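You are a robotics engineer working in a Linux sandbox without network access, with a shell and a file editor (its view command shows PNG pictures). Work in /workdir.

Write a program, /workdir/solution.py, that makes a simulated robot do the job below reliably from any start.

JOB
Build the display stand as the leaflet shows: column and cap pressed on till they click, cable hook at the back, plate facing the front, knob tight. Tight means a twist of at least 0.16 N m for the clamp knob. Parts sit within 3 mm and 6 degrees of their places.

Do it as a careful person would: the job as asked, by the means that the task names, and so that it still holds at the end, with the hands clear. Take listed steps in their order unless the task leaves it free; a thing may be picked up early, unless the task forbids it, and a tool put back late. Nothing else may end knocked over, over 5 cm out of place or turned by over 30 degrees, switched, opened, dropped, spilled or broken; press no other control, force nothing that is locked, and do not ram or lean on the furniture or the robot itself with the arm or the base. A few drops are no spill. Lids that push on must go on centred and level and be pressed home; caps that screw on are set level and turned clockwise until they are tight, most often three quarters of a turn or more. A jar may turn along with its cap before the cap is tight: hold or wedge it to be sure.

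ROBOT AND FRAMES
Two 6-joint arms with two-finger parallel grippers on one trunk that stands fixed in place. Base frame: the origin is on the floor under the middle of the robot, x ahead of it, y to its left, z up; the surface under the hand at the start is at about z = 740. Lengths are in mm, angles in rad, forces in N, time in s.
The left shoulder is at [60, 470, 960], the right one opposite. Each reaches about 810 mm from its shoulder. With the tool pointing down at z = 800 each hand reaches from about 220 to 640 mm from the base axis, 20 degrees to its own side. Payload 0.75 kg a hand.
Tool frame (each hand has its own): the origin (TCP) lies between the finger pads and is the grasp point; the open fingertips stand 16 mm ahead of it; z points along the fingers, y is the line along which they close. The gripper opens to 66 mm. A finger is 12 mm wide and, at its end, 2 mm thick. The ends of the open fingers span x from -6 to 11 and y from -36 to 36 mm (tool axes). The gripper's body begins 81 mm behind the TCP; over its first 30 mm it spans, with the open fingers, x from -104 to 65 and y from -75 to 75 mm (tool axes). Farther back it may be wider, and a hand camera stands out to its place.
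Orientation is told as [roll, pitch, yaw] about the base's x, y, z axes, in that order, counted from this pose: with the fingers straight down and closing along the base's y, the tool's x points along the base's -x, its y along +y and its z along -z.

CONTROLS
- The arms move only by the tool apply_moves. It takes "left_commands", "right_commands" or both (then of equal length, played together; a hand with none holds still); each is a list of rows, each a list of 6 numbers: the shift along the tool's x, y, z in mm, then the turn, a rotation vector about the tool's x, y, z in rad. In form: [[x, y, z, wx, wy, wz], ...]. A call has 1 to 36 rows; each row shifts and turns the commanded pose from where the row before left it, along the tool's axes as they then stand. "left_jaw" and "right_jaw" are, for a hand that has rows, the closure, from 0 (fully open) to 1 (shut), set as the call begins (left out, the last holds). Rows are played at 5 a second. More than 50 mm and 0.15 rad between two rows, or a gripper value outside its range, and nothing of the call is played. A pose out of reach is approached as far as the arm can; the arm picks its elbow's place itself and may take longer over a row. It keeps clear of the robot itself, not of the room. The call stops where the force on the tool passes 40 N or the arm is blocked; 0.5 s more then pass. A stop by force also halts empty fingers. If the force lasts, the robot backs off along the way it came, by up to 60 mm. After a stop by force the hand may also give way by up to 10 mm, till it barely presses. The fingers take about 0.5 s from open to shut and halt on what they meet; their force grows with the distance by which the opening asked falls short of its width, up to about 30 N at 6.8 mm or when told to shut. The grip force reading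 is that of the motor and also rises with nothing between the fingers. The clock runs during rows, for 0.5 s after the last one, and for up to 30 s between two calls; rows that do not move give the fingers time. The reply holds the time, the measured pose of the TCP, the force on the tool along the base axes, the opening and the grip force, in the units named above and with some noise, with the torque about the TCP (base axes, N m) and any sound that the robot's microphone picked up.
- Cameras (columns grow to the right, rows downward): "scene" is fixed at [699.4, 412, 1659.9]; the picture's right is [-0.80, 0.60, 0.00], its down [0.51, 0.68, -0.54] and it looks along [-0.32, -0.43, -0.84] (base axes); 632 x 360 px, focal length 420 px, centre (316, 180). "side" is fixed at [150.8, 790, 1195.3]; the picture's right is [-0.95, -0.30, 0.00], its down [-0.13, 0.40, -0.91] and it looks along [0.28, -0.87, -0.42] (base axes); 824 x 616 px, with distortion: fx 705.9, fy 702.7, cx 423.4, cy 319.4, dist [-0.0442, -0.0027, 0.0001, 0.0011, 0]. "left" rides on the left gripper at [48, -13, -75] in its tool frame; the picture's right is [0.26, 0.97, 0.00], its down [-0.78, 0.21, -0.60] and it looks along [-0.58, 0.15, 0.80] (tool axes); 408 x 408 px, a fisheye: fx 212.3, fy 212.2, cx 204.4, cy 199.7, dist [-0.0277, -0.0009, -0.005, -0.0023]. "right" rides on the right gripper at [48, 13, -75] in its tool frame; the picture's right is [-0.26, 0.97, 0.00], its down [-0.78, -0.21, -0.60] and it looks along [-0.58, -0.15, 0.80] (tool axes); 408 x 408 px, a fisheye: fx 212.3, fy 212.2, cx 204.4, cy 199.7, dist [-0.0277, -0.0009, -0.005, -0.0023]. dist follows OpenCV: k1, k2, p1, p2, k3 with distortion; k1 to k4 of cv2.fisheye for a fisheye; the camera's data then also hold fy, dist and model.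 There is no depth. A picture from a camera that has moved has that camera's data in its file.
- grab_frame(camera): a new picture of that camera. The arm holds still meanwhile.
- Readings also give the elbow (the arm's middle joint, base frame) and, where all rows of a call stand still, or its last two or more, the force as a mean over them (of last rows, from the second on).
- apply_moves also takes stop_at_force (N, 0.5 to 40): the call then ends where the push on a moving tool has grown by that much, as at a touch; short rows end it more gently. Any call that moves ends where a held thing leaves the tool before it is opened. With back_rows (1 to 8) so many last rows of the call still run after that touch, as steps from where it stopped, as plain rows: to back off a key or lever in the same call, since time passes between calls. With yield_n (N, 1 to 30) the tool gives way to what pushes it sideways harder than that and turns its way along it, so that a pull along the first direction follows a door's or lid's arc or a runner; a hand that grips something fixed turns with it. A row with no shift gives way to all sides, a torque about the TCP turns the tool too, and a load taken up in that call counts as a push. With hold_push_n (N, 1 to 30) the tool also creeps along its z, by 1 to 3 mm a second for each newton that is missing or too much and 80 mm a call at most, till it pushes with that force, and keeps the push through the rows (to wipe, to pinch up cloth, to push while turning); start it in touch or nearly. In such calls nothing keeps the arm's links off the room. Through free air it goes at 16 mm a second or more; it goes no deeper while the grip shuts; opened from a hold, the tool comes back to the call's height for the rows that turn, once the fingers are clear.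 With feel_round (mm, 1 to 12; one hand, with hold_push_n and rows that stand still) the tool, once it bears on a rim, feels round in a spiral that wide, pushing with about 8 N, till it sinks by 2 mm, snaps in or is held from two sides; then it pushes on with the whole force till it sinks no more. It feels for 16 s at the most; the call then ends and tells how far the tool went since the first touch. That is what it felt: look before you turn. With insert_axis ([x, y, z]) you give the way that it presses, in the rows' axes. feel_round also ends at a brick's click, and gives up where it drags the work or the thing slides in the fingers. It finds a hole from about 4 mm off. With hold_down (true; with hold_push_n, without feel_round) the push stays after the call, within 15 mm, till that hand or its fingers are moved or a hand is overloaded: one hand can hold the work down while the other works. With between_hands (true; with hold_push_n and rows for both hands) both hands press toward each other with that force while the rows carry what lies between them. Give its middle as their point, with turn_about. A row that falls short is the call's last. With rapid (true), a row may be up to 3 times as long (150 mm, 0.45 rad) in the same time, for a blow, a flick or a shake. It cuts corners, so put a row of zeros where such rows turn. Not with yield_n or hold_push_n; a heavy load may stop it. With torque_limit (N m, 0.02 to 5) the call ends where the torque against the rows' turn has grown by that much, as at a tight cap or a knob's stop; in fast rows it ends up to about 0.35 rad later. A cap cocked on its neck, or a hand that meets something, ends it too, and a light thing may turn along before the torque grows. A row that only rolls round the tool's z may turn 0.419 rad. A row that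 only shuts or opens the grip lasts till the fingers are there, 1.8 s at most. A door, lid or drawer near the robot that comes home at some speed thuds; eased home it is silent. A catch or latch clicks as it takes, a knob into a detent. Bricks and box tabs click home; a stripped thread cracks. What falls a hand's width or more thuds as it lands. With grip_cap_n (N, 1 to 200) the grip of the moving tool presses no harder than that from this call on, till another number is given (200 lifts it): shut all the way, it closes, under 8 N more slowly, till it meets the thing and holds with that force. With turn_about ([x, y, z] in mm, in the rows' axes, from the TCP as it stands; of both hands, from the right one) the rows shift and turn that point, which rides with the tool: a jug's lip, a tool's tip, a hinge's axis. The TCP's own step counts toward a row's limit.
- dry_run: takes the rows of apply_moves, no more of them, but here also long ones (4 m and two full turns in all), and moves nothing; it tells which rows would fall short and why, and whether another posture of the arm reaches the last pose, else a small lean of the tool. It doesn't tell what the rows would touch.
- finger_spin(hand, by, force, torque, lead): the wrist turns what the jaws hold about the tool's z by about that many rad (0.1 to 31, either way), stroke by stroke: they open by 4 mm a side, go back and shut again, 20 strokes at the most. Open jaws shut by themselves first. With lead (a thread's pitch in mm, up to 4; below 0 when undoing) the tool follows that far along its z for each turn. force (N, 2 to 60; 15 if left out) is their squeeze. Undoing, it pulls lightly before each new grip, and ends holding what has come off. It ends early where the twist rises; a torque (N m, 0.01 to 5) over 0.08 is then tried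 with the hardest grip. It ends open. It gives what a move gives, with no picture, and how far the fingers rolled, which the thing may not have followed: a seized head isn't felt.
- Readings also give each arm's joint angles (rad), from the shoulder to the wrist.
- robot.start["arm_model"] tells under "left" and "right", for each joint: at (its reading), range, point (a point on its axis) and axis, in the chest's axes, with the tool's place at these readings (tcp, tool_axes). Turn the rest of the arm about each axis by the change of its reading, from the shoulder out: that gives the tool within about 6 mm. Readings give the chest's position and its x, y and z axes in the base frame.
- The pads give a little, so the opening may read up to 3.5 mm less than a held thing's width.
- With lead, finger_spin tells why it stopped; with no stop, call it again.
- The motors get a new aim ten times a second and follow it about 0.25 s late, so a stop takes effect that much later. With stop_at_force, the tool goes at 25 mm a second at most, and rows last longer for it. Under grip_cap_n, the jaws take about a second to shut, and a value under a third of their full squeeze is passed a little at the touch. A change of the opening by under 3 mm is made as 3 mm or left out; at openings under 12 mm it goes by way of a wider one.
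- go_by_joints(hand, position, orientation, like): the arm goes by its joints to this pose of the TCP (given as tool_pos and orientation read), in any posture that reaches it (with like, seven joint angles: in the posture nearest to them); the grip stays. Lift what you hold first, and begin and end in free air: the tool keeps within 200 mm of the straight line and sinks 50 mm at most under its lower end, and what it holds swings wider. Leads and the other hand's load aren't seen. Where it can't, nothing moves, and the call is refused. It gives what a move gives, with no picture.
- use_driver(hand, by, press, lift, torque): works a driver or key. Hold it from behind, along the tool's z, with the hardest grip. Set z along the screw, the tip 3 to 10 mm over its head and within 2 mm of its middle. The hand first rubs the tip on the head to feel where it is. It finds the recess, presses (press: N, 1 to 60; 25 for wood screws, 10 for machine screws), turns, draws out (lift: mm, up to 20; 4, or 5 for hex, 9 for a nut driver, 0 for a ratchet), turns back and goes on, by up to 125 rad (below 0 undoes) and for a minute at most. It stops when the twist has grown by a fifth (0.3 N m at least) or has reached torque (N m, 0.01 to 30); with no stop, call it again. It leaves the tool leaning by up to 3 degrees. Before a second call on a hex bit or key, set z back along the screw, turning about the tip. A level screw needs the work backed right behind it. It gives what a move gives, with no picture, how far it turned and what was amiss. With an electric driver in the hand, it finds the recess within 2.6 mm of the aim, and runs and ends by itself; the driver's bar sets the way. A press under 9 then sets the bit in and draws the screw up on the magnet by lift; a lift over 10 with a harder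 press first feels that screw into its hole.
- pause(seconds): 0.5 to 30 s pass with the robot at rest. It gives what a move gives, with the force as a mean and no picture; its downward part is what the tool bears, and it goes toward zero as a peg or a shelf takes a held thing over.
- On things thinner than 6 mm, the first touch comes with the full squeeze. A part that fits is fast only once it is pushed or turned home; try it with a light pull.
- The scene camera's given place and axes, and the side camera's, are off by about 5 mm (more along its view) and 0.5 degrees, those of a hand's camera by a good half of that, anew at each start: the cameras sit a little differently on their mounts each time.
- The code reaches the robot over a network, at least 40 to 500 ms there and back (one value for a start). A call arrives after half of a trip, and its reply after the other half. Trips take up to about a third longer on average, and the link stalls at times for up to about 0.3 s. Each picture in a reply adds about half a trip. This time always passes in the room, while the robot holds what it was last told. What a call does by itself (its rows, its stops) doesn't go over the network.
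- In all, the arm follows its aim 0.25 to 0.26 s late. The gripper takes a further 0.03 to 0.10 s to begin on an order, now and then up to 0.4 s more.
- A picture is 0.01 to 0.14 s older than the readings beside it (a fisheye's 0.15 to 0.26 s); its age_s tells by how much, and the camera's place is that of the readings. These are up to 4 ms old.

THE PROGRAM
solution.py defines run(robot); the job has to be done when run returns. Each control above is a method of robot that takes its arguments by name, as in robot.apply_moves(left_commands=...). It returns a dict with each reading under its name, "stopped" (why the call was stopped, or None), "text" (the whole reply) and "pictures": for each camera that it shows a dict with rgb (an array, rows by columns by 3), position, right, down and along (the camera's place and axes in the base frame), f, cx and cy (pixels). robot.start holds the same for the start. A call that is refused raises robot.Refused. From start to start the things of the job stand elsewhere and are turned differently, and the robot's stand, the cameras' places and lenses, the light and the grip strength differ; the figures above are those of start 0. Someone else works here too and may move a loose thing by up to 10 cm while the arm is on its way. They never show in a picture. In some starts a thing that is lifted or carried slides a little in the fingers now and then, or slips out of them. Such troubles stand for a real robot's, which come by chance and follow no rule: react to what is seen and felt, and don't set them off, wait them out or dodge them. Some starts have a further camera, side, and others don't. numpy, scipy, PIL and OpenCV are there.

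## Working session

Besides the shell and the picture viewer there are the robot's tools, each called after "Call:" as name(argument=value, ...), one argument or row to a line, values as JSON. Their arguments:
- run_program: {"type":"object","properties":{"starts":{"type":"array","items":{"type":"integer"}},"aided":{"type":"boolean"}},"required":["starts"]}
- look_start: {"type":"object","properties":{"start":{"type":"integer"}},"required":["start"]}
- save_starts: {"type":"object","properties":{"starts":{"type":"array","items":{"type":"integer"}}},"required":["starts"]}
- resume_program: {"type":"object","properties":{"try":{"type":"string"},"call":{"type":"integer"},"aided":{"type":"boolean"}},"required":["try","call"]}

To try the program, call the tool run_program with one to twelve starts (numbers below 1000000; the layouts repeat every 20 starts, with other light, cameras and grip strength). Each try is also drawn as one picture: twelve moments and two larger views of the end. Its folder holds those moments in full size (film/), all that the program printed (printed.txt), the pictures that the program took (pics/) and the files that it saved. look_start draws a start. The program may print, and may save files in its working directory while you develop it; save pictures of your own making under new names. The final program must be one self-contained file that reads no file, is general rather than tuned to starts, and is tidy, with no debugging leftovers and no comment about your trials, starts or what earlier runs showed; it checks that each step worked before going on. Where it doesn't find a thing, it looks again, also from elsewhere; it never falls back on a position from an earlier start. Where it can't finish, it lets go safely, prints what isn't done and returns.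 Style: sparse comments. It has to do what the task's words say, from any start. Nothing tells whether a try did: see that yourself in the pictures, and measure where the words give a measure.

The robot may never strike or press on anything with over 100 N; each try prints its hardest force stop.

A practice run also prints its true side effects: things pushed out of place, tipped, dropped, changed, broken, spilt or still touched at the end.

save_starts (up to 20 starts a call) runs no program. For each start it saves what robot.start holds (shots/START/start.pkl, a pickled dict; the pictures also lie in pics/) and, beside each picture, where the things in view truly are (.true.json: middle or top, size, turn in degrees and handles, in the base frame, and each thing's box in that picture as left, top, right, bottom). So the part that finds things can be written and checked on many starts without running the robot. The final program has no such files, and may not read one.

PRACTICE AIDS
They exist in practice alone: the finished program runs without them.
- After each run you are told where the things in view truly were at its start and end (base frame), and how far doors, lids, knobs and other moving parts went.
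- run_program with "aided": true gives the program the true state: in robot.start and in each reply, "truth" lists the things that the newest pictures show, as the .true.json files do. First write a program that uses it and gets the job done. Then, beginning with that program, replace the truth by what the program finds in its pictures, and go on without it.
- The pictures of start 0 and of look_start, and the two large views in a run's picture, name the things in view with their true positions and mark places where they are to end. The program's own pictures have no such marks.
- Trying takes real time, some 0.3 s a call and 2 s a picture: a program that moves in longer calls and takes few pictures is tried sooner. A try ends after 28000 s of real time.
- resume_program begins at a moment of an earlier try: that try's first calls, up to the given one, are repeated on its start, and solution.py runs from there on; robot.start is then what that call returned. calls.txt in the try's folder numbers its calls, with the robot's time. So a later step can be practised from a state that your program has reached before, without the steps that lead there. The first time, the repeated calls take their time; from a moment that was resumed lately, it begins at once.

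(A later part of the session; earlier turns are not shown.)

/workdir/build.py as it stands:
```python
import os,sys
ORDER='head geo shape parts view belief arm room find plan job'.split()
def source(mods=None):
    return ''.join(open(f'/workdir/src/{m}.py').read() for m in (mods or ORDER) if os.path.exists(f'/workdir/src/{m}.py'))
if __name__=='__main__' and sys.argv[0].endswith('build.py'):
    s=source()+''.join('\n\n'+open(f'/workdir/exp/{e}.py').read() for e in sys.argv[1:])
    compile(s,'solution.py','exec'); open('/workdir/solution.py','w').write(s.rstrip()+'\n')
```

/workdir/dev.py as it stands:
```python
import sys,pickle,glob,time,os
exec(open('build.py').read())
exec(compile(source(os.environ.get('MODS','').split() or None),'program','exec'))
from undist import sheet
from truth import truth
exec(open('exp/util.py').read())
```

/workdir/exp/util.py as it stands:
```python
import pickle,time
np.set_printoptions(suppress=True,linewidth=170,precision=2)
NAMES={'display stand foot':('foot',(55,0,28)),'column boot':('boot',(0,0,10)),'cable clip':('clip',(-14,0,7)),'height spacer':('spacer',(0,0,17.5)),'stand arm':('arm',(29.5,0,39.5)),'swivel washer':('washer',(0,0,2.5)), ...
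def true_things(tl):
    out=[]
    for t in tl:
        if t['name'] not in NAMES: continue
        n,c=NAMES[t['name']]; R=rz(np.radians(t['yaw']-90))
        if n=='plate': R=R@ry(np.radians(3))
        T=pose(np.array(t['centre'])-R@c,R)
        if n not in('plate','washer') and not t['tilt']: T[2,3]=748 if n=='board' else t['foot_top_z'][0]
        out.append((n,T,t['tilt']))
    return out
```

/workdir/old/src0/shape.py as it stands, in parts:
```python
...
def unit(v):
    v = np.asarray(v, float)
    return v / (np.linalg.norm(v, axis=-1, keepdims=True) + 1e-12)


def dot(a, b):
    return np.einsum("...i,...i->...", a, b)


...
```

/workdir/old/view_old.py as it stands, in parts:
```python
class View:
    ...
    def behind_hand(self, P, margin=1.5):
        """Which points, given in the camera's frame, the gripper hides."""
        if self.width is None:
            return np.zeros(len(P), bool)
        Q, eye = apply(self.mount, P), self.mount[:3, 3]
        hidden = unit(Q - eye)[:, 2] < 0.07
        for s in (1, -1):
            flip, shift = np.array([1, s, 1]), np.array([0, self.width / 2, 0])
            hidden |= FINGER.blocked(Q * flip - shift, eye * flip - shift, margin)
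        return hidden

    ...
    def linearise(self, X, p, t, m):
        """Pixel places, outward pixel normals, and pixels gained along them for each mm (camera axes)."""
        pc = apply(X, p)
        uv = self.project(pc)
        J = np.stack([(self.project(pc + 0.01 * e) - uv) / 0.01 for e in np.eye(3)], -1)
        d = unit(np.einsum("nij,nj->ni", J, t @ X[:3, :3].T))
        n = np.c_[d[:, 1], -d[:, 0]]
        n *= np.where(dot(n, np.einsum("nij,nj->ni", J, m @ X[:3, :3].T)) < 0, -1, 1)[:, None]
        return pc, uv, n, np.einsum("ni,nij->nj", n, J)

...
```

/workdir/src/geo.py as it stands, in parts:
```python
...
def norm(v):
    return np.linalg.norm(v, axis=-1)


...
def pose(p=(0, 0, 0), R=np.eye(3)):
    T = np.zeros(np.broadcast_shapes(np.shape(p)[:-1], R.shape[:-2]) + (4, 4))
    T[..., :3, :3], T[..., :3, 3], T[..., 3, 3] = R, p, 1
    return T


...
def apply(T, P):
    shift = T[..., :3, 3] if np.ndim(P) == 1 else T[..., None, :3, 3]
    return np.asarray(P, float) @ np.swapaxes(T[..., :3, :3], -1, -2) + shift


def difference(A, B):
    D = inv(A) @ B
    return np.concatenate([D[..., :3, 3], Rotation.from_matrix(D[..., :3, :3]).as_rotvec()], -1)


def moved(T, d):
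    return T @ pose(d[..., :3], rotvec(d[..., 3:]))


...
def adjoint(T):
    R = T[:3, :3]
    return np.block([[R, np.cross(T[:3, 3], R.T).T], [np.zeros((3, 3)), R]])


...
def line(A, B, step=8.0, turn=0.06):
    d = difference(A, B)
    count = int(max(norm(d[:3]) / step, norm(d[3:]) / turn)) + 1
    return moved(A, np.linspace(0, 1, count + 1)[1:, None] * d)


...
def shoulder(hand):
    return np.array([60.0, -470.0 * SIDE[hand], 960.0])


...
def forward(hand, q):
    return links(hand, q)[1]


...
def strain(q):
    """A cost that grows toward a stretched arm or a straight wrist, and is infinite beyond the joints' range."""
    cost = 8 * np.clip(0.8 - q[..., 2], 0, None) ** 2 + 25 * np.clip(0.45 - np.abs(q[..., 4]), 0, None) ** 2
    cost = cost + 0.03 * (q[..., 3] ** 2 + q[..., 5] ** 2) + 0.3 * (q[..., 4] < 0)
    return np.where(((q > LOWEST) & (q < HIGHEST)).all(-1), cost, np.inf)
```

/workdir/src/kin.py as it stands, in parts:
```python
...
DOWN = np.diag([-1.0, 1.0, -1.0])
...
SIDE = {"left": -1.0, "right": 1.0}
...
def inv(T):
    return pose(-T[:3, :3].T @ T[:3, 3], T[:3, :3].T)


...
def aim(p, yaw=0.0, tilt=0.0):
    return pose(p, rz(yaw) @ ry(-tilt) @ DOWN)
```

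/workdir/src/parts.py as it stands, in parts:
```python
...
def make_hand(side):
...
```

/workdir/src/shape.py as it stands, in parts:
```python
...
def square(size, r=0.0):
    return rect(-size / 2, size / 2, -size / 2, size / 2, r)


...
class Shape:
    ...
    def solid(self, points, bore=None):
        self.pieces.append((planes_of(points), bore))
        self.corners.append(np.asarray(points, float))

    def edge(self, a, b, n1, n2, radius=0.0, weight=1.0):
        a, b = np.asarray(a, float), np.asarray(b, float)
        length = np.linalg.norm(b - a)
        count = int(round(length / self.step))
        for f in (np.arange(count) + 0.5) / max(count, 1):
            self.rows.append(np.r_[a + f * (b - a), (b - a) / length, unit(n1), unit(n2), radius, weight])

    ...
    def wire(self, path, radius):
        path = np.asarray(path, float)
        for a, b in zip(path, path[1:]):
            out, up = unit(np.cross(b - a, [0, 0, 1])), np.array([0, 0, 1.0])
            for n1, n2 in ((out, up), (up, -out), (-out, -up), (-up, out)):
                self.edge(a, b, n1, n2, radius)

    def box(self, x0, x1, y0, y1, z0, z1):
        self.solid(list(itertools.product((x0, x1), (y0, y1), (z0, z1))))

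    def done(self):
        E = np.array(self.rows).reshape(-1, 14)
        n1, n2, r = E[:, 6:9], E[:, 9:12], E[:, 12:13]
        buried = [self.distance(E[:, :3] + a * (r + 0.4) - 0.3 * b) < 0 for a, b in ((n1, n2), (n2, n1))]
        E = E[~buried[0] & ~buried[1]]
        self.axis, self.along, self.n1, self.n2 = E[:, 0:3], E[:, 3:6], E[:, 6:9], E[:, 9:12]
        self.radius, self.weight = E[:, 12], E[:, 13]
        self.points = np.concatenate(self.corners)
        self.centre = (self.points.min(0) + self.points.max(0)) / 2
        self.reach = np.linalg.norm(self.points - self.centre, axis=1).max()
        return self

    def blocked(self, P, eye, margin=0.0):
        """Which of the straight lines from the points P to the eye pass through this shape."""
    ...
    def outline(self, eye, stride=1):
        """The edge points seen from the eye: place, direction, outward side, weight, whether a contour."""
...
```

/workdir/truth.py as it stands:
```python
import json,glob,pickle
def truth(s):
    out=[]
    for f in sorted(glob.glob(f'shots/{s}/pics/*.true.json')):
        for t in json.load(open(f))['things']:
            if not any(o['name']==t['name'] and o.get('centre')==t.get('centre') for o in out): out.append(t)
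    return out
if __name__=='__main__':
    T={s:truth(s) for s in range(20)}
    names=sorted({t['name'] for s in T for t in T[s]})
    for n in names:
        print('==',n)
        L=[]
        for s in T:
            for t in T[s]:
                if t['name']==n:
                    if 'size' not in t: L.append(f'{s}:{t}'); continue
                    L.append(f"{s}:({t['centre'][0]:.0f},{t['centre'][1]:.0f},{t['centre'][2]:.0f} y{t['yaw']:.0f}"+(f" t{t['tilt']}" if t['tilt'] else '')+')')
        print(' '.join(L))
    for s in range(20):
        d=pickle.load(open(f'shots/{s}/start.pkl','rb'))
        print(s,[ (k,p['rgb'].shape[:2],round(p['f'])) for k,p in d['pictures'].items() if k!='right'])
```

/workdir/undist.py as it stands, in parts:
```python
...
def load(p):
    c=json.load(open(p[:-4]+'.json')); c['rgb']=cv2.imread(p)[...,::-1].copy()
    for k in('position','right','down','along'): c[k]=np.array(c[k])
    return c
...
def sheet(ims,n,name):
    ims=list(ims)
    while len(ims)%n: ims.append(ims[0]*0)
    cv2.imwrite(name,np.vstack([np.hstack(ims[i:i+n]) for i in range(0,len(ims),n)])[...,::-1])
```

```bash
cd /workdir && python3 - <<'E'
s=open('/workdir/src/shape.py').read()
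s=s.replace("""                self.edge(a, b, n1, n2, radius)

""","""                self.edge(a, b, n1, n2, radius)
            self.solid([end + 0.9 * radius * n for end in (a, b) for n in (out, up, -out, -up)])

""")
s=s.replace("""        self.centre = (self.points.min(0) + self.points.max(0)) / 2
""","""        self.centre, self.half = (self.points.min(0) + self.points.max(0)) / 2, np.ptp(self.points, axis=0) / 2
""")
open('/workdir/src/shape.py','w').write(s)
E
cat > src/view.py <<'E'
# Pictures

LENS_CIRCLE = 1.055


class View:
    """One picture of a hand's fisheye camera; its node is the camera's pose in the room."""

    def __init__(self, picture, node, mount, width):
        self.rgb = np.ascontiguousarray(picture["rgb"])
        self.image = self.rgb.astype(np.float32)
        self.f = np.array([picture["f"], picture["fy"]])
        self.c = np.array([picture["cx"], picture["cy"]])
        self.dist = np.asarray(picture["dist"], float)
        self.node, self.mount, self.width = node, mount, width
        self.screens = []

    def project(self, P):
        k = self.dist
        r = np.hypot(P[..., 0], P[..., 1]) + 1e-9
        t = np.arctan2(r, P[..., 2])
        t2 = np.minimum(t, 1.3) ** 2
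        scale = t * (1 + t2 * (k[0] + t2 * (k[1] + t2 * (k[2] + t2 * k[3])))) / r
        return P[..., :2] * scale[..., None] * self.f + self.c

    def rays(self, uv):
        xy = (np.asarray(uv, float) - self.c) / self.f
        t = rd = norm(xy) + 1e-9
        k = self.dist
        for _ in range(6):
            t2 = np.minimum(t, 1.3) ** 2
            t = rd / (1 + t2 * (k[0] + t2 * (k[1] + t2 * (k[2] + t2 * k[3]))))
        return np.concatenate([xy * (np.sin(t) / rd)[..., None], np.cos(t)[..., None]], -1)

    def inside(self, uv, border=4):
        framed = ((uv > border) & (uv < np.array(self.rgb.shape[1::-1]) - 1 - border)).all(-1)
        return framed & (norm(uv - self.c) < LENS_CIRCLE * self.f[0] - border)

    def sample(self, uv, image):
        flat = uv.reshape(-1, 2).astype(np.float32)
        count = len(flat)
        flat = np.concatenate([flat, np.zeros((1024 - count % 1024, 2), np.float32)])
        out = cv2.remap(image, flat.reshape(-1, 1024, 2), None, cv2.INTER_LINEAR, borderMode=cv2.BORDER_REPLICATE)
        return out.reshape((len(flat),) + image.shape[2:])[:count].reshape(uv.shape[:-1] + image.shape[2:])

    def behind_hand(self, P, margin=1.2):
        """Which points, given in the camera's frame, the gripper hides."""
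        Q, eye = apply(self.mount, P), self.mount[:3, 3]
        hidden = unit(Q - eye)[:, 2] < 0.07
        for s in (1, -1):
            flip, shift = np.array([1, s, 1]), np.array([0, self.width / 2, 0])
            hidden |= FINGER.blocked(Q * flip - shift, eye * flip - shift, margin)
        return hidden

    def hidden(self, P, others):
        """Which points, given in the camera's frame, are out of view."""
        hidden = ~self.inside(self.project(P))
        hidden[~hidden] = self.behind_hand(P[~hidden])
        for shape, T in self.screens + list(others):
            X = inv(T) @ self.node.T
            Q, eye = apply(X, P), X[:3, 3]
            share = np.clip((Q - eye) @ (shape.centre - eye) / (dot(Q - eye, Q - eye) + 1e-9), 0, 1)
            near = ~hidden & (norm(eye + share[:, None] * (Q - eye) - shape.centre) < shape.reach)
            if near.any():
                hidden[near] = shape.blocked(Q[near], eye)
        return hidden

    def edges(self, shape, X, others=(), spacing=3.0):
        """The visible edge points of a shape whose pose in the camera's frame is X."""
        eye = inv(X)[:3, 3]
        near = max(norm(eye - shape.centre) - 0.5 * shape.reach, 60)
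        found = shape.outline(eye, max(1, int(round(spacing * near / self.f[0] / shape.step))))
        P = apply(X, found[0] + 0.5 * found[2])
        keep = self.inside(self.project(P)) if others is None else ~self.hidden(P, others)
        return [column[keep] for column in found]

    def linearise(self, X, p, t, m):
        """Pixel places, outward pixel normals, and the pixels gained along these by small moves of the shape."""
        pc = apply(X, p)
        uv = self.project(pc)
        J = np.stack([(self.project(pc + 0.01 * e) - uv) / 0.01 for e in X[:3, :3].T], -1)
        d = unit(np.einsum("nij,nj->ni", J, t))
        n = np.c_[d[:, 1], -d[:, 0]]
        n *= np.where(dot(n, np.einsum("nij,nj->ni", J, m)) < 0, -1, 1)[:, None]
        g = np.einsum("ni,nij->nj", n, J)
        return uv, n, np.c_[g, np.cross(p, g)]

    def search(self, uv, n, spread):
        """The offset of the likeliest picture edge near each point, and its strength from 0 to 1."""
        reach = np.ceil(2.2 * spread + 0.5) + 1
        s = np.arange(-reach, reach + 0.01, 0.5)
        sideways = np.array([-1.5, -0.5, 0.5, 1.5])[:, None] * np.c_[-n[:, 1], n[:, 0]][:, None, None]
        colour = self.sample(uv[:, None, None] + s[:, None, None] * n[:, None, None] + sideways, self.image).mean(2)
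        step = norm(colour[:, 3:] - colour[:, :-3]) / np.sqrt(3)
        level = (colour[:, 3:] + colour[:, :-3]).mean(-1) / 2
        strength = (step ** 2 / (step ** 2 + (3.0 + 0.08 * level) ** 2))[:, 1:-1]
        s = ((s[3:] + s[:-3]) / 2)[1:-1]
        a, b, c = step[:, :-2], step[:, 1:-1], step[:, 2:]
        merit = np.where((b >= a) & (b > c), strength * b ** 0.3, 0) * np.exp(-0.5 * (s / (1.3 * spread)) ** 2)
        k = np.arange(len(uv)), merit.argmax(1)
        offset = s[k[1]] + 0.25 * np.clip((a[k] - c[k]) / np.minimum(a[k] - 2 * b[k] + c[k], -1e-6), -1, 1)
        return offset, strength[k] * (merit[k] > 0)


E
cat > src/belief.py <<'E'
# Estimation: one Kalman filter over the arms' errors, the cameras and the things

STATES = 6 * 56
FINE, WIDE = (2.5, 2, 1.5, 1.2, 1, 1), (7, 6, 5, 4, 3, 2, 1.5, 1.2, 1, 1)


def spread_of(shift, turn):
    return np.r_[np.broadcast_to(shift, 3), np.broadcast_to(turn, 3)]


class Guess:
    """A pose, and how it changes with the filter's state."""

    def __init__(self, T, J=np.zeros((6, STATES))):
        self.T, self.J = T, J

    def __matmul__(self, other):
        other = other if isinstance(other, Guess) else Guess(other)
        return Guess(self.T @ other.T, adjoint(inv(other.T)) @ self.J + other.J)

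    def inverse(self):
        return Guess(inv(self.T), -adjoint(self.T) @ self.J)


class Node:
    """A pose that is known only roughly."""

    def __init__(self, belief, guess, sigma):
        self.belief = belief
        self.index = min(set(range(STATES // 6)) - set(belief.nodes))
        self.slot = slice(6 * self.index, 6 * self.index + 6)
        belief.nodes[self.index] = self
        self.become(guess, sigma)

    def become(self, guess, sigma):
        guess = guess if isinstance(guess, Guess) else Guess(guess)
        P, k = self.belief.P, self.slot
        cross = guess.J @ P
        own = cross @ guess.J.T + np.diag(np.square(sigma))
        P[k], P[:, k] = cross, cross.T
        P[k, k] = own
        self.T = guess.T.copy()

    def loosen(self, sigma):
        self.become(self.guess(), sigma)

    def guess(self):
        J = np.zeros((6, STATES))
        J[:, self.slot] = np.eye(6)
        return Guess(self.T, J)

    def nudge(self, d):
        self.T = moved(self.T, d)

    def forget(self):
        self.become(self.T, np.zeros(6))
        del self.belief.nodes[self.index]


class Offsets(Node):
    """Six joint offsets, kept where other nodes keep their pose."""

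    def nudge(self, d):
        self.T = self.T + d


class Thing(Node):
    """A part, with its pose counted from its parent: the room (None), a hand or another part."""

    def __init__(self, belief, kind, guess, sigma, parent=None):
        super().__init__(belief, guess, sigma)
        self.kind, self.shape, self.parent = kind, SHAPES[kind], parent

    def place(self):
        return self.parent.place() @ self.guess() if self.parent else self.guess()

    def where(self):
        return self.parent.where() @ self.T if self.parent else self.T

    def root(self):
        return self.parent.root() if isinstance(self.parent, Thing) else self

    def hand_to(self, parent, sigma):
        place = self.place()
        self.become(parent.place().inverse() @ place if parent else place, sigma)
        self.parent = parent


class Sight:
    """The edges of a shape in one view."""

    def __init__(self, view, shape, place, others=None):
        self.view, self.shape, self.place, self.others = view, shape, place, others
        self.score = self.count = self.support = 0.0

    def guess(self):
        return self.view.node.guess().inverse() @ self.place()

    def floor(self, X):
        eye = inv(X)[:3, 3]
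        N = np.diag([0.0] * 3 + [0.004 ** 2] * 3)
        N[:3, :3] = (0.1 + 0.0008 * norm(eye)) ** 2 * np.eye(3) + 0.003 ** 2 * np.outer(eye, eye)
        return N

    def measure(self, X, spread, fresh):
        if fresh:
            others = self.others and [(thing.shape, thing.where()) for thing in self.others]
            self.found = self.view.edges(self.shape, X, others)
        p, t, m, w, contour = self.found
        uv, n, J = self.view.linearise(X, p, t, m)
        offset, strength = self.view.search(uv, n, spread)
        self.count = w.sum()
        self.support = np.sum(w * strength * np.exp(-0.5 * (offset / 0.8) ** 2))
        self.score = self.support / (self.count + 3)
        weight = w * strength ** 2 / (1 + (offset / (0.6 * spread)) ** 2) ** 2 / spread ** 2
        J = np.c_[J, contour]
        H, b = J.T @ (J * weight[:, None]), J.T @ (weight * offset)
        # The last column lets blur thicken or thin the whole outline a little.
        gain = H[:6, 6] / (H[6, 6] + 1 / 0.25 ** 2)
        return H[:6, :6] - np.outer(gain, H[6, :6]), b[:6] - gain * b[6]


class Tie:
    """The knowledge that a pose equals a given one, within sigma along each of its axes."""

    def __init__(self, guess, T, sigma):
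        self.guess, self.T, self.H = guess, T, np.diag(1 / np.square(sigma))

    def floor(self, X):
        return np.zeros((6, 6))

    def measure(self, X, spread, fresh):
        return self.H, self.H @ difference(X, self.T)


def diagonal(blocks):
    M = np.zeros((6 * len(blocks),) * 2)
    for i, B in enumerate(blocks):
        M[6 * i:6 * i + 6, 6 * i:6 * i + 6] = B
    return M


class Belief:
    def __init__(self):
        self.P = np.zeros((STATES, STATES))
        self.nodes = {}

    def save(self):
        return self.P.copy(), [(node, node.T) for node in self.nodes.values()]

    def restore(self, saved):
        self.P = saved[0].copy()
        for node, T in saved[1]:
            node.T = T

    def sigma(self, guess):
        return np.sqrt(np.diag(guess.J @ self.P @ guess.J.T))

    def update(self, clues, spreads=FINE):
        """Moves the estimates till they agree with the clues: sights and ties."""
        if not clues:
            return
        before = [(node, node.T) for node in self.nodes.values()]
        shift, slack = np.zeros(STATES), np.zeros(6 * len(clues))
        for index, spread in enumerate(spreads):
            guesses = [clue.guess() for clue in clues]
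            J = np.concatenate([g.J for g in guesses])
            N = diagonal([clue.floor(g.T) for clue, g in zip(clues, guesses)])
            found = [clue.measure(moved(g.T, own), spread, index % 2 == 0)
                     for clue, g, own in zip(clues, guesses, slack.reshape(-1, 6))]
            H, b = diagonal([f[0] for f in found]), np.concatenate([f[1] for f in found])
            gain = self.P @ J.T
            K = np.linalg.inv(np.eye(len(b)) + H @ (J @ gain + N))
            pull = K @ (H @ (J @ shift + slack) + b)
            shift, slack = gain @ pull, N @ pull
            for node, T in before:
                node.T = T
                node.nudge(shift[node.slot])
        P = self.P - gain @ K @ H @ gain.T
        self.P = (P + P.T) / 2

    def absorb(self, sights, spreads=FINE, least=0.33):
        """Updates by those sights that fit well, and returns them."""
        saved = self.save()
        while sights:
            self.update(sights, spreads)
            good = [s for s in sights if s.score >= least]
            if all(s in good or s.count < 8 for s in sights):
                return good
            self.restore(saved)
            sights = good
        return []


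E
cat > src/arm.py <<'E'
# One arm: its calibration and its moves

DRIFT = spread_of(0.5, 0.003)
FRICTION_LAG = np.array([0.004, 0.008, 0.006, 0.003, 0.003, 0.004])
OPEN = 66.0


def camera_pose(picture):
    axes = np.c_[picture["right"], picture["down"], picture["along"]]
    return pose(picture["position"], Rotation.from_matrix(axes).as_matrix())


class Arm:
    def __init__(self, robot, belief, name):
        self.robot, self.belief, self.name = robot, belief, name
        self.root = pose(shoulder(name) - 127 * UP)
        self.offsets = Offsets(belief, np.zeros(6), np.full(6, 0.027))
        self.base = Node(belief, self.root, spread_of(2.5, 0.006))
        self.flange = Node(belief, pose([-1, 0.3, 0]), spread_of(1.5, 0.008))
        self.drift = Node(belief, pose(), DRIFT)
        self.reading = None
        self.note(robot.start)
        self.command = self.reading
        self.given_mount = inv(self.reading) @ camera_pose(robot.start["pictures"][name])
        self.mount = Node(belief, self.given_mount, spread_of(2.5, 0.006))
        self.lag, self.bias = FRICTION_LAG.copy(), np.zeros(6)
        self.body = make_hand(SIDE[name])
        self.partner = self.held = None

    def note(self, reply):
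        value = {key[len(self.name) + 1:]: v for key, v in reply.items() if key.startswith(self.name + "_")}
        self.set_reading(pose(value["tool_pos"], Rotation.from_euler("xyz", value["orientation"]).as_matrix() @ DOWN))
        self.angles = np.delete(np.array(value["joint angles"], float), 2)
        self.width, self.squeeze = value["width"], value["grasp_force"]
        self.force = np.array(value.get("mean force", value["force"]), float)

    def set_reading(self, T):
        if self.reading is not None:
            d = difference(self.reading, T)
            keep = np.exp(-(norm(d[:3]) + 150 * norm(d[3:])) / 250)
            faded = Guess(moved(pose(), keep * difference(pose(), self.drift.T)), keep * self.drift.guess().J)
            self.drift.become(faded, DRIFT * np.sqrt(1 - keep ** 2))
        self.reading = T

    def call(self, control, **options):
        reply = getattr(self.robot, control)(**options)
        for arm in (self, self.partner):
            arm.note(reply)
        return reply

    # The true pose of the tool

    def place(self):
        q = self.angles + self.offsets.T
        T = forward(self.name, q)
        J = np.zeros((6, STATES))
        J[:, self.offsets.slot] = difference(T, forward(self.name, q + 1e-5 * np.eye(6))).T / 1e-5
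        rest = inv(self.root) @ self.reading @ inv(forward(self.name, self.angles))
        return self.base.guess() @ rest @ Guess(T, J) @ self.flange.guess() @ self.drift.guess()

    def where(self):
        return self.links(self.q)[1]

    @property
    def q(self):
        return inverse(self.name, self.reading, self.angles)

    def links(self, q):
        fore, tool = self.base.T @ inv(self.root) @ np.array(links(self.name, q + self.offsets.T))
        return fore, tool @ self.flange.T @ self.drift.T

    def solve(self, G, near=None):
        """The joint readings at which the tool is truly at the poses G."""
        T = self.root @ inv(self.base.T) @ G @ inv(self.flange.T @ self.drift.T)
        return inverse(self.name, T, near) - self.offsets.T

    def picture(self):
        picture = self.robot.grab_frame(camera=self.name)["pictures"][self.name]
        self.set_reading(camera_pose(picture) @ inv(self.given_mount))
        return self.view(picture)

    def view(self, picture):
        node = Node(self.belief, self.place() @ self.mount.guess(), spread_of(0.05, 0.0004))
        return View(picture, node, self.mount.T, self.width)

    # Moves

    def play(self, poses, opening=None, **options):
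        """Commands these poses, one a row. Returns why the robot stopped, or None."""
        poses = np.concatenate([line(a, b, 48, 0.145) for a, b in zip([self.command, *poses], poses)])
        if opening is not None:
            options[self.name + "_jaw"] = float(np.clip(1 - opening / OPEN, 0, 1))
        for part in np.array_split(poses, (len(poses) + 35) // 36):
            rows = difference(np.concatenate([[self.command], part[:-1]]), part)
            self.reply = self.call("apply_moves", **{self.name + "_commands": rows.tolist()}, **options)
            self.command = part[-1]
            if self.reply["stopped"]:
                self.command = self.reading
                return self.reply["stopped"]
        return None

    def follow(self, path, opening=None, learn=True, **options):
        """Runs through joint readings, leading each moving joint by its friction, then lets the joints rest."""
        side = np.clip(np.diff(np.vstack([self.q, path]), axis=0) / 0.0006, -1, 1)
        lead = path + self.bias + side * self.lag
        stopped = self.play(forward(self.name, np.vstack([lead, lead[-1], path[-1] + self.bias])), opening, **options)
        if learn and not stopped:
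            short = np.clip(path[-1] - self.q, -0.004, 0.004) * (np.abs(side[-1]) == 1)
            self.bias += 0.45 * short
            self.lag = np.clip(self.lag + 0.35 * short * side[-1], 0.3 * FRICTION_LAG, 2.5 * FRICTION_LAG)
        return stopped

    def straight(self, G, step=8.0, **options):
        return self.follow(self.chain(line(self.where(), G, step)), **options)

    def chain(self, poses, near=None):
        path = [self.q if near is None else near]
        for G in poses:
            path.append(self.solve(G, path[-1]))
        return np.array(path[1:])

    def settle(self, G, tolerance=0.5, point=np.zeros(3), tries=6):
        """Corrects the tool's pose till a point of it is within the tolerance; height counts for less."""
        for attempt in range(tries + 1):
            T = self.where()
            error = norm((apply(G, point) - apply(T, point)) * [1, 1, 0.5])
            turn = norm(difference(T, G)[3:])
            if (error < tolerance and turn < 0.015) or attempt == tries:
                return error
            goal = pose(apply(G, point), T[:3, :3]) @ pose(-point) if turn < 0.01 else G
            self.follow(self.solve(goal, self.q)[None])

    def grip(self, opening, **options):
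        self.play([self.command] * 3, opening, **options)


E
cat > exp/e4.py <<'E'
import pickle
np.set_printoptions(suppress=True,linewidth=170,precision=1)
def run(robot):
    b=Belief(); A={h:Arm(robot,b,h) for h in SIDE}; A['left'].partner=A['right']; A['right'].partner=A['left']
    for h,Gs in (('left',[aim([400,30,1000],-1.4,0.5),aim([400,300,820],0.5,0.3),aim([560,100,830],-0.7,0.5)]),('right',[aim([400,-130,960],1.2,0.1),aim([520,-250,850],0.4,0)])):
        a=A[h]
        for G in Gs:
            q=a.solve(G); print(h,'q',np.degrees(q),strain(q))
            n=int(np.abs(q-a.q).sum()/0.12)+1
            a.follow(a.q+(q-a.q)*np.linspace(0,1,n+1)[1:,None])
            for G2 in (G,pose([1.5,-1,0])@G,pose([1.5,-1,-4])@G,pose([1.5,-1,-8])@G,pose([0,0,-4])@G):
                out=[]
                for i in range(6):
                    T=a.where(); e=G2[:3,3]-T[:3,3]; turn=norm(difference(T,G2)[3:])
                    out.append(f'{e} {turn*1000:.0f}')
                    if norm(e*[1,1,.5])<0.35 and turn<0.015: break
                    a.settle(G2,0.35,tries=1)
                print('  ',' '.join(out))
            print('   lag',a.lag*1000,'bias',a.bias*1000)
E
python3 build.py e4 && echo ok
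```

```text
ok
```

Call:
run_program(
  starts=[0],
)

```text
start 0: the program ran to its end; ended at 213 s after 147 calls; force stops 0; side effects: none; picture: runs/007_start0/film.png
truly, at the start (base frame, mm): display stand foot middle [402.0, -68.0, 776.0], turned -7.0 degrees; column boot middle [535.0, 130.0, 758.0], turned -90.0 degrees; cable clip middle [433.0, 117.0, 755.0], turned -69.0 degrees; height spacer middle [416.0, 352.0, 757.0], turned 164.0 degrees; height spacer middle [306.0, 333.0, 757.0], turned -41.0 degrees; stand arm middle [398.0, -435.0, 779.0], turned -146.0 degrees; swivel washer middle [535.0, -325.0, 758.0], turned -90.0 degrees; mounting plate middle [512.0, -230.0, 799.0], turned -90.0 degrees; stand column middle [540.0, 230.0, 848.0], turned -90.0 degrees; clamp knob middle [437.0, -308.0, 756.0], turned 61.0 degrees; column cap middle [356.0, 153.0, 757.0], turned 5.0 degrees; cream parts board middle [445.0, -40.0, 774.0], turned -90.0 degrees; display stand leaflet middle [715.0, -40.0, 873.0], turned -90.0 degrees
truly, at the end (base frame, mm): display stand foot middle [402.0, -68.0, 776.0], turned -7.0 degrees; column boot middle [529.0, 133.0, 758.0], turned -95.0 degrees; cable clip middle [433.0, 117.0, 755.0], turned -69.0 degrees; height spacer middle [416.0, 352.0, 757.0], turned 164.0 degrees; height spacer middle [306.0, 333.0, 757.0], turned -41.0 degrees; stand arm middle [398.0, -435.0, 779.0], turned -146.0 degrees; swivel washer middle [535.0, -325.0, 758.0], turned -90.0 degrees; mounting plate middle [512.0, -230.0, 799.0], turned -90.0 degrees; stand column middle [560.0, 39.0, 766.0], turned 22.0 degrees; clamp knob middle [437.0, -308.0, 756.0], turned 61.0 degrees; column cap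 middle [356.0, 153.0, 757.0], turned 5.0 degrees; display stand leaflet middle [715.0, -40.0, 873.0], turned -90.0 degrees; cream parts board middle [445.0, -40.0, 774.0], turned -90.0 degrees; orange cloth middle [654.0, 427.0, 766.0], its own corners [[540.0, 469.0, 741.0], [680.0, 443.0, 741.0], [796.0, 349.0, 741.0], [598.0, 468.0, 800.0]], 19% lying open; keypad leaflet middle [929.0, 180.0, 873.0], turned -90.0 degrees; power board leaflet middle [929.0, -260.0, 873.0], turned -90.0 degrees
.4 -0.2] 10
   [-0.4  1.8 -4.2] 13 [-0.3  0.7 -1. ] 5 [ 0.5 -0.5  0.1] 8 [0.9 0.6 0.7] 8 [ 1.1  1.3 -0.1] 8 [-0.8 -0.2  0.2] 10
   [ 0.4 -1.7 -3.5] 5 [-0.3  0.7  0.2] 4 [-0.8 -0.5  0.2] 5 [ 0.1  0.8 -0.2] 4 [ 0.6 -0.1  1.2] 11 [ 1.  -0.4  0.2] 8
   [-0.7  1.3  3.9] 8 [-1.1  0.7 -0.8] 9 [-1.   0.6 -0.7] 9 [-0.2 -1.7  0.7] 10 [1.  0.5 0.3] 1 [0.3 0.2 0. ] 1
   lag [ 4.7 11.   8.4  3.8  1.3  2.1] bias [  0.1  -5.4   1.9 -11.4   6.4   7.6]
left q [35.9 44.7 70.2  3.4 36.5 -6.5] 0.00048730964839605685
   [ 0.5 -4.4  4.1] 19 [3.6 1.6 2.9] 13 [3.  0.  3.9] 13 [ 0.3 -0.4  1.5] 3 [ 0.4  0.  -0.7] 7 [ 0.8 -1.   0.4] 17
   [ 1.1 -2.6  1.7] 7 [ 0.7 -3.1  0.8] 14 [1.  1.8 0.7] 8 [ 0.7 -1.   1.7] 12 [-0.4  1.4 -1.8] 3 [-1.2 -0.4 -0.8] 5
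   [-1.2 -0.7 -4.7] 4 [ 0.  -0.6 -0.4] 4 [ 0.2 -0.1 -0.2] 4
   [ 0.2 -0.1 -4.2] 4 [ 1.  -0.7  1.8] 5 [ 0.9 -0.5  2. ] 5 [ 0.8 -0.6  1.4] 7 [-0.5  0.8 -1. ] 8 [0.5 0.3 0.1] 11
   [-1.   1.8  3.8] 5 [-1.7 -0.1 -0.5] 9 [-0.3 -0.3 -0.8] 10 [-0.7 -0.4 -1.3] 2 [-0.6 -0.2 -0.7] 2 [0.4 1.1 0.1] 4
   lag [ 6.4 15.   8.   3.   2.3  5.5] bias [  1.5 -14.    7.6 -11.3  -5.7   5.9]
right q [ 43.9  21.9  79.1   2.5  73.8 -25.4] 0.00596485990798484
   [-0.5 -0.8  3.8] 6 [0.5 0.1 5.8] 12 [0.2 0.6 1.1] 3 [1.7 1.4 1. ] 11 [-1.6 -1.2 -1.7] 10 [0.2 1.5 0.8] 6
   [2.2 0.5 0.3] 7 [ 0.6 -0.7 -0.7] 9 [-0.3 -0.1 -0.4] 9 [-0.2 -0.  -0.4] 12
   [-0.2 -0.  -4.4] 12 [0.7 1.5 2. ] 1 [0.8 0.4 0.2] 2 [ 0.  -0.6 -0.1] 3 [ 0.2 -0.4 -0.1] 3 [0.3 0.4 0.6] 6
   [ 0.4  0.1 -3.9] 6 [-0.4 -1.4  1.9] 6 [ 0.  -0.   3.5] 12 [ 0.3 -0.9  1.8] 4 [ 1.2 -0.6 -1.7] 7 [1.5 1.2 0. ] 10
   [-2.   0.9  4. ] 2 [-0.3  0.2 -0.5] 4 [0.8 1.3 1.3] 5 [-0.1 -0.1 -3. ] 4 [-0.7 -0.4  0.3] 4 [-1.7 -0.8  0.1] 9
   lag [ 5.6 13.6  7.6  3.1  0.9  2.9] bias [ 0.7 -1.9 -3.1 -2.8  2.8  0.4]
right q [25.5 37.6 74.2  0.  68.2  2.6] 6.240056758186504e-05
   [-0.2  0.1  3. ] 12 [-0.9 -0.4  3.8] 7 [ 0.2 -0.9  1.9] 12 [ 2.1 -0.3  0.4] 9 [ 1.2 -0.9 -0.7] 14 [-1.8 -1.1 -0.5] 8
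   [ 0.4 -1.5  0.4] 9 [ 1.3 -1.3 -1.1] 11 [-0.1  1.4  0.1] 1 [1.3 0.  0.4] 5 [-0.3 -1.1  0.7] 7 [ 0.9 -1.2  0. ] 11
   [ 0.4  0.4 -4.1] 1 [1.6 0.7 1.3] 9 [-1.  -0.7 -0.1] 5 [-0.2 -0.4  0.5] 3 [-0.7 -1.   0.5] 6 [1.3 0.  0.4] 8
   [-0.  -0.7 -4.5] 12 [-0.7  0.1 -1.9] 4 [ 1.1 -0.9 -0.7] 3 [ 1.5 -0.7  2.2] 10 [-1.1 -0.2 -1.2] 9 [-1.2 -1.6 -1.1] 9
   [-1.1  0.8  5.4] 12 [ 0.1  1.9 -0.6] 2 [ 1.3 -1.1 -1. ] 2 [ 0.4 -0.3  0.8] 4 [-1.  -0.5 -0.7] 6 [-1.1 -1.1  0.2] 13
   lag [ 5.7 16.   7.5  7.5  5.1  2.4] bias [  2.4  -7.7  -0.1 -10.1   0.3   5. ]
```

```bash
cd /workdir && cat > exp/e5.py <<'E'
import pickle
def run(robot):
    b=Belief(); A={h:Arm(robot,b,h) for h in SIDE}; A['left'].partner=A['right']; A['right'].partner=A['left']
    out=[]
    a=A['left']; h='left'
    q=a.solve(aim([400,60,1000],-1.4,0.5))
    n=int(np.abs(q-a.q).sum()/0.12)+1
    a.follow(a.q+(q-a.q)*np.linspace(0,1,n+1)[1:,None])
    def go(qc,tag,n=1):
        a.play(forward(h,np.array([qc]*n))); out.append((tag,qc.copy(),a.q,a.angles,a.force,a.reply[h+'_moment'],a.reading))
    for i in range(4): go(q,'still')
    for j in (4,3,2,1,0,5):
        for s in list(range(1,13))+list(range(11,-13,-1))+list(range(-11,1)):
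            qc=q.copy(); qc[j]+=0.0015*s*(1.5 if j==1 else 1); go(qc,j)
    pickle.dump(out,open('log.pkl','wb'))
E
python3 build.py e5
```

```text
(no output)
```

Call:
run_program(
  starts=[2],
)

```text
start 2: the program ran to its end; ended at 237 s after 293 calls; force stops 0; side effects: none; picture: runs/008_start2/film.png
truly, at the start (base frame, mm): display stand foot middle [445.0, -140.0, 776.0], turned -90.0 degrees; column boot middle [535.0, 30.0, 758.0], turned -90.0 degrees; cable clip middle [283.0, -87.0, 752.0], turned 151.0 degrees; height spacer middle [392.0, 251.0, 757.0], turned -73.0 degrees; height spacer middle [293.0, 194.0, 762.0], turned 73.0 degrees; stand arm middle [383.0, -373.0, 787.0], turned 167.0 degrees; swivel washer middle [535.0, -425.0, 758.0], turned -90.0 degrees; mounting plate middle [512.0, -330.0, 799.0], turned -90.0 degrees; stand column middle [551.0, 108.0, 766.0], turned -6.0 degrees; clamp knob middle [455.0, -425.0, 756.0], turned -90.0 degrees; column cap middle [388.0, 56.0, 757.0], turned 100.0 degrees; cream parts board middle [445.0, -140.0, 774.0], turned -90.0 degrees; display stand leaflet middle [715.0, -140.0, 873.0], turned -90.0 degrees
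truly, at the end (base frame, mm): display stand foot middle [445.0, -140.0, 776.0], turned -90.0 degrees; column boot middle [535.0, 30.0, 758.0], turned -90.0 degrees; cable clip middle [283.0, -87.0, 752.0], turned 151.0 degrees; height spacer middle [392.0, 251.0, 757.0], turned -73.0 degrees; height spacer middle [293.0, 194.0, 762.0], turned 73.0 degrees; stand arm middle [383.0, -373.0, 787.0], turned 167.0 degrees; swivel washer middle [535.0, -425.0, 758.0], turned -90.0 degrees; mounting plate middle [512.0, -330.0, 799.0], turned -90.0 degrees; stand column middle [551.0, 108.0, 766.0], turned -6.0 degrees; clamp knob middle [455.0, -425.0, 756.0], turned -90.0 degrees; column cap middle [388.0, 56.0, 757.0], turned 100.0 degrees; cream parts board middle [445.0, -140.0, 774.0], turned -90.0 degrees; display stand leaflet middle [715.0, -140.0, 873.0], turned -90.0 degrees; orange cloth middle [654.0, 327.0, 766.0], its own corners [[540.0, 369.0, 741.0], [680.0, 343.0, 741.0], [796.0, 249.0, 741.0], [598.0, 368.0, 800.0]], 19% lying open
```

```bash
cd /workdir && cat > exp/plot.py <<'E'
def plot(series,W=1400,H=230,lim=None):
    im=np.full((H,W,3),255,np.uint8); cols=[(200,0,0),(0,140,0),(0,0,220),(200,120,0),(160,0,160),(0,150,150),(0,0,0)]
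    lo,hi=lim or (min(np.min(s) for s in series),max(np.max(s) for s in series))
    Y=lambda v:(H-5-(np.asarray(v)-lo)/(hi-lo+1e-9)*(H-10))
    cv2.line(im,(0,int(Y(0))),(W,int(Y(0))),(200,200,200))
    for s,c in zip(series,cols):
        p=np.c_[np.linspace(5,W-5,len(s)),Y(s)].astype(np.int32); cv2.polylines(im,[p],False,c,1,cv2.LINE_AA)
        for x in p: cv2.circle(im,tuple(int(v) for v in x),1,c,-1)
    cv2.putText(im,f'{lo:.1f}..{hi:.1f}',(3,12),0,0.4,(0,0,0)); cv2.rectangle(im,(0,0),(W-1,H-1),(0,0,0))
    return im
E
cat > t1.py <<'E'
exec(open('dev.py').read()); exec(open('exp/plot.py').read())
o=pickle.load(open('runs/008_start2/log.pkl','rb'))
qc=np.array([x[1] for x in o]); q=np.array([x[2] for x in o]); ang=np.array([x[3] for x in o])
sheet([plot([(qc[:,j]-qc[0,j])*1e3,(q[:,j]-qc[0,j])*1e3,(ang[:,j]-qc[0,j])*1e3],H=190,lim=(-28,28)) for j in range(6)],1,'pics/a.png')
E
python3 t1.py
```

```text
(no output)
```

View /workdir/pics/a.png

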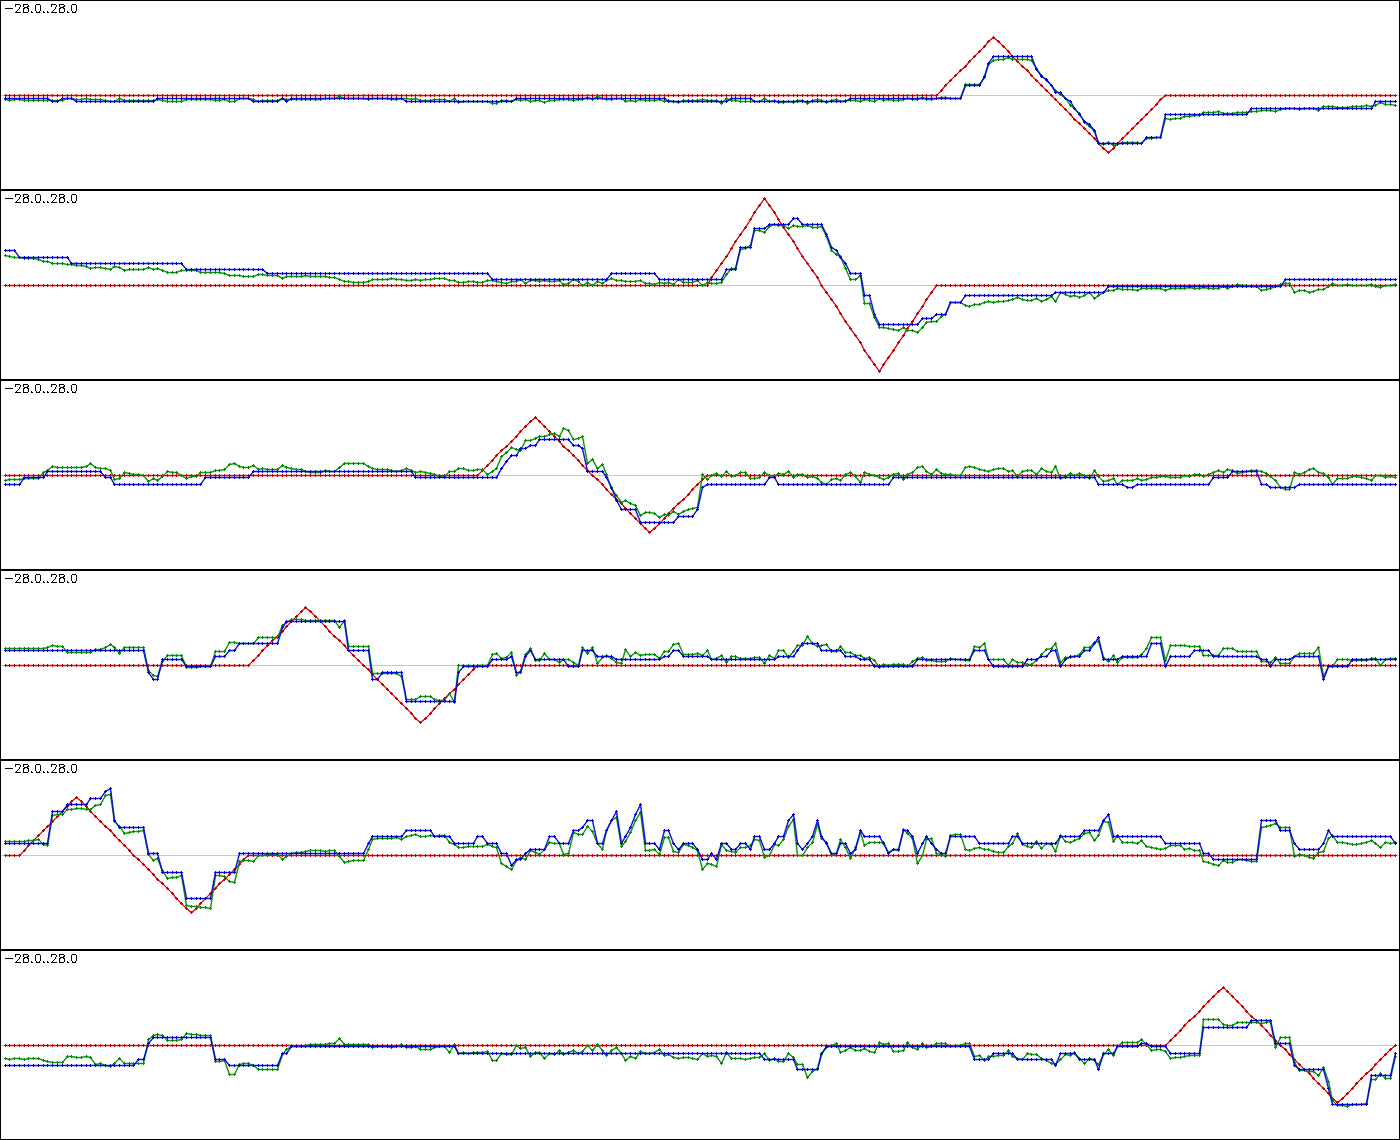

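```bash
cd /workdir && cat > t1.py <<'E'
exec(open('dev.py').read()); exec(open('exp/plot.py').read())
o=pickle.load(open('runs/008_start2/log.pkl','rb'))
qc=np.array([x[1] for x in o]); q=np.array([x[2] for x in o]); ang=np.array([x[3] for x in o])
F=np.array([x[4] for x in o]); M=np.array([x[5] for x in o])
T=forward('left',q[0]); J=difference(T,forward('left',q[0]+1e-5*np.eye(6))).T/1e-5
J=np.r_[T[:3,:3]@J[:3]/1000,T[:3,:3]@J[3:]]
tau=-np.c_[F,M]@J
print(np.degrees(q[0]),tau.std(0))
ims=[]
for j in range(6):
    e=(qc-q)[:,j]; k=np.polyfit(e,tau[:,j],1); print(j,k,np.corrcoef(e,tau[:,j])[0,1])
    ims.append(plot([e*1e3,tau[:,j]/tau[:,j].std()*4],H=190,lim=(-18,18)))
sheet(ims,1,'pics/a.png')
E
python3 t1.py
```

```text
[ 44.16  19.73  80.04  19.62  58.53 -43.18] [0.33 0.4  0.69 0.11 0.42 0.03]
0 [37.9  -0.06] 0.2676763304831137
1 [25.4   0.05] 0.3354237922232845
2 [103.94   0.12] 0.3274729282665085
3 [5.86 0.02] 0.13568966593178877
4 [75.36  0.25] 0.6087380256593351
5 [ 3.03 -0.01] 0.31341280241790637
```

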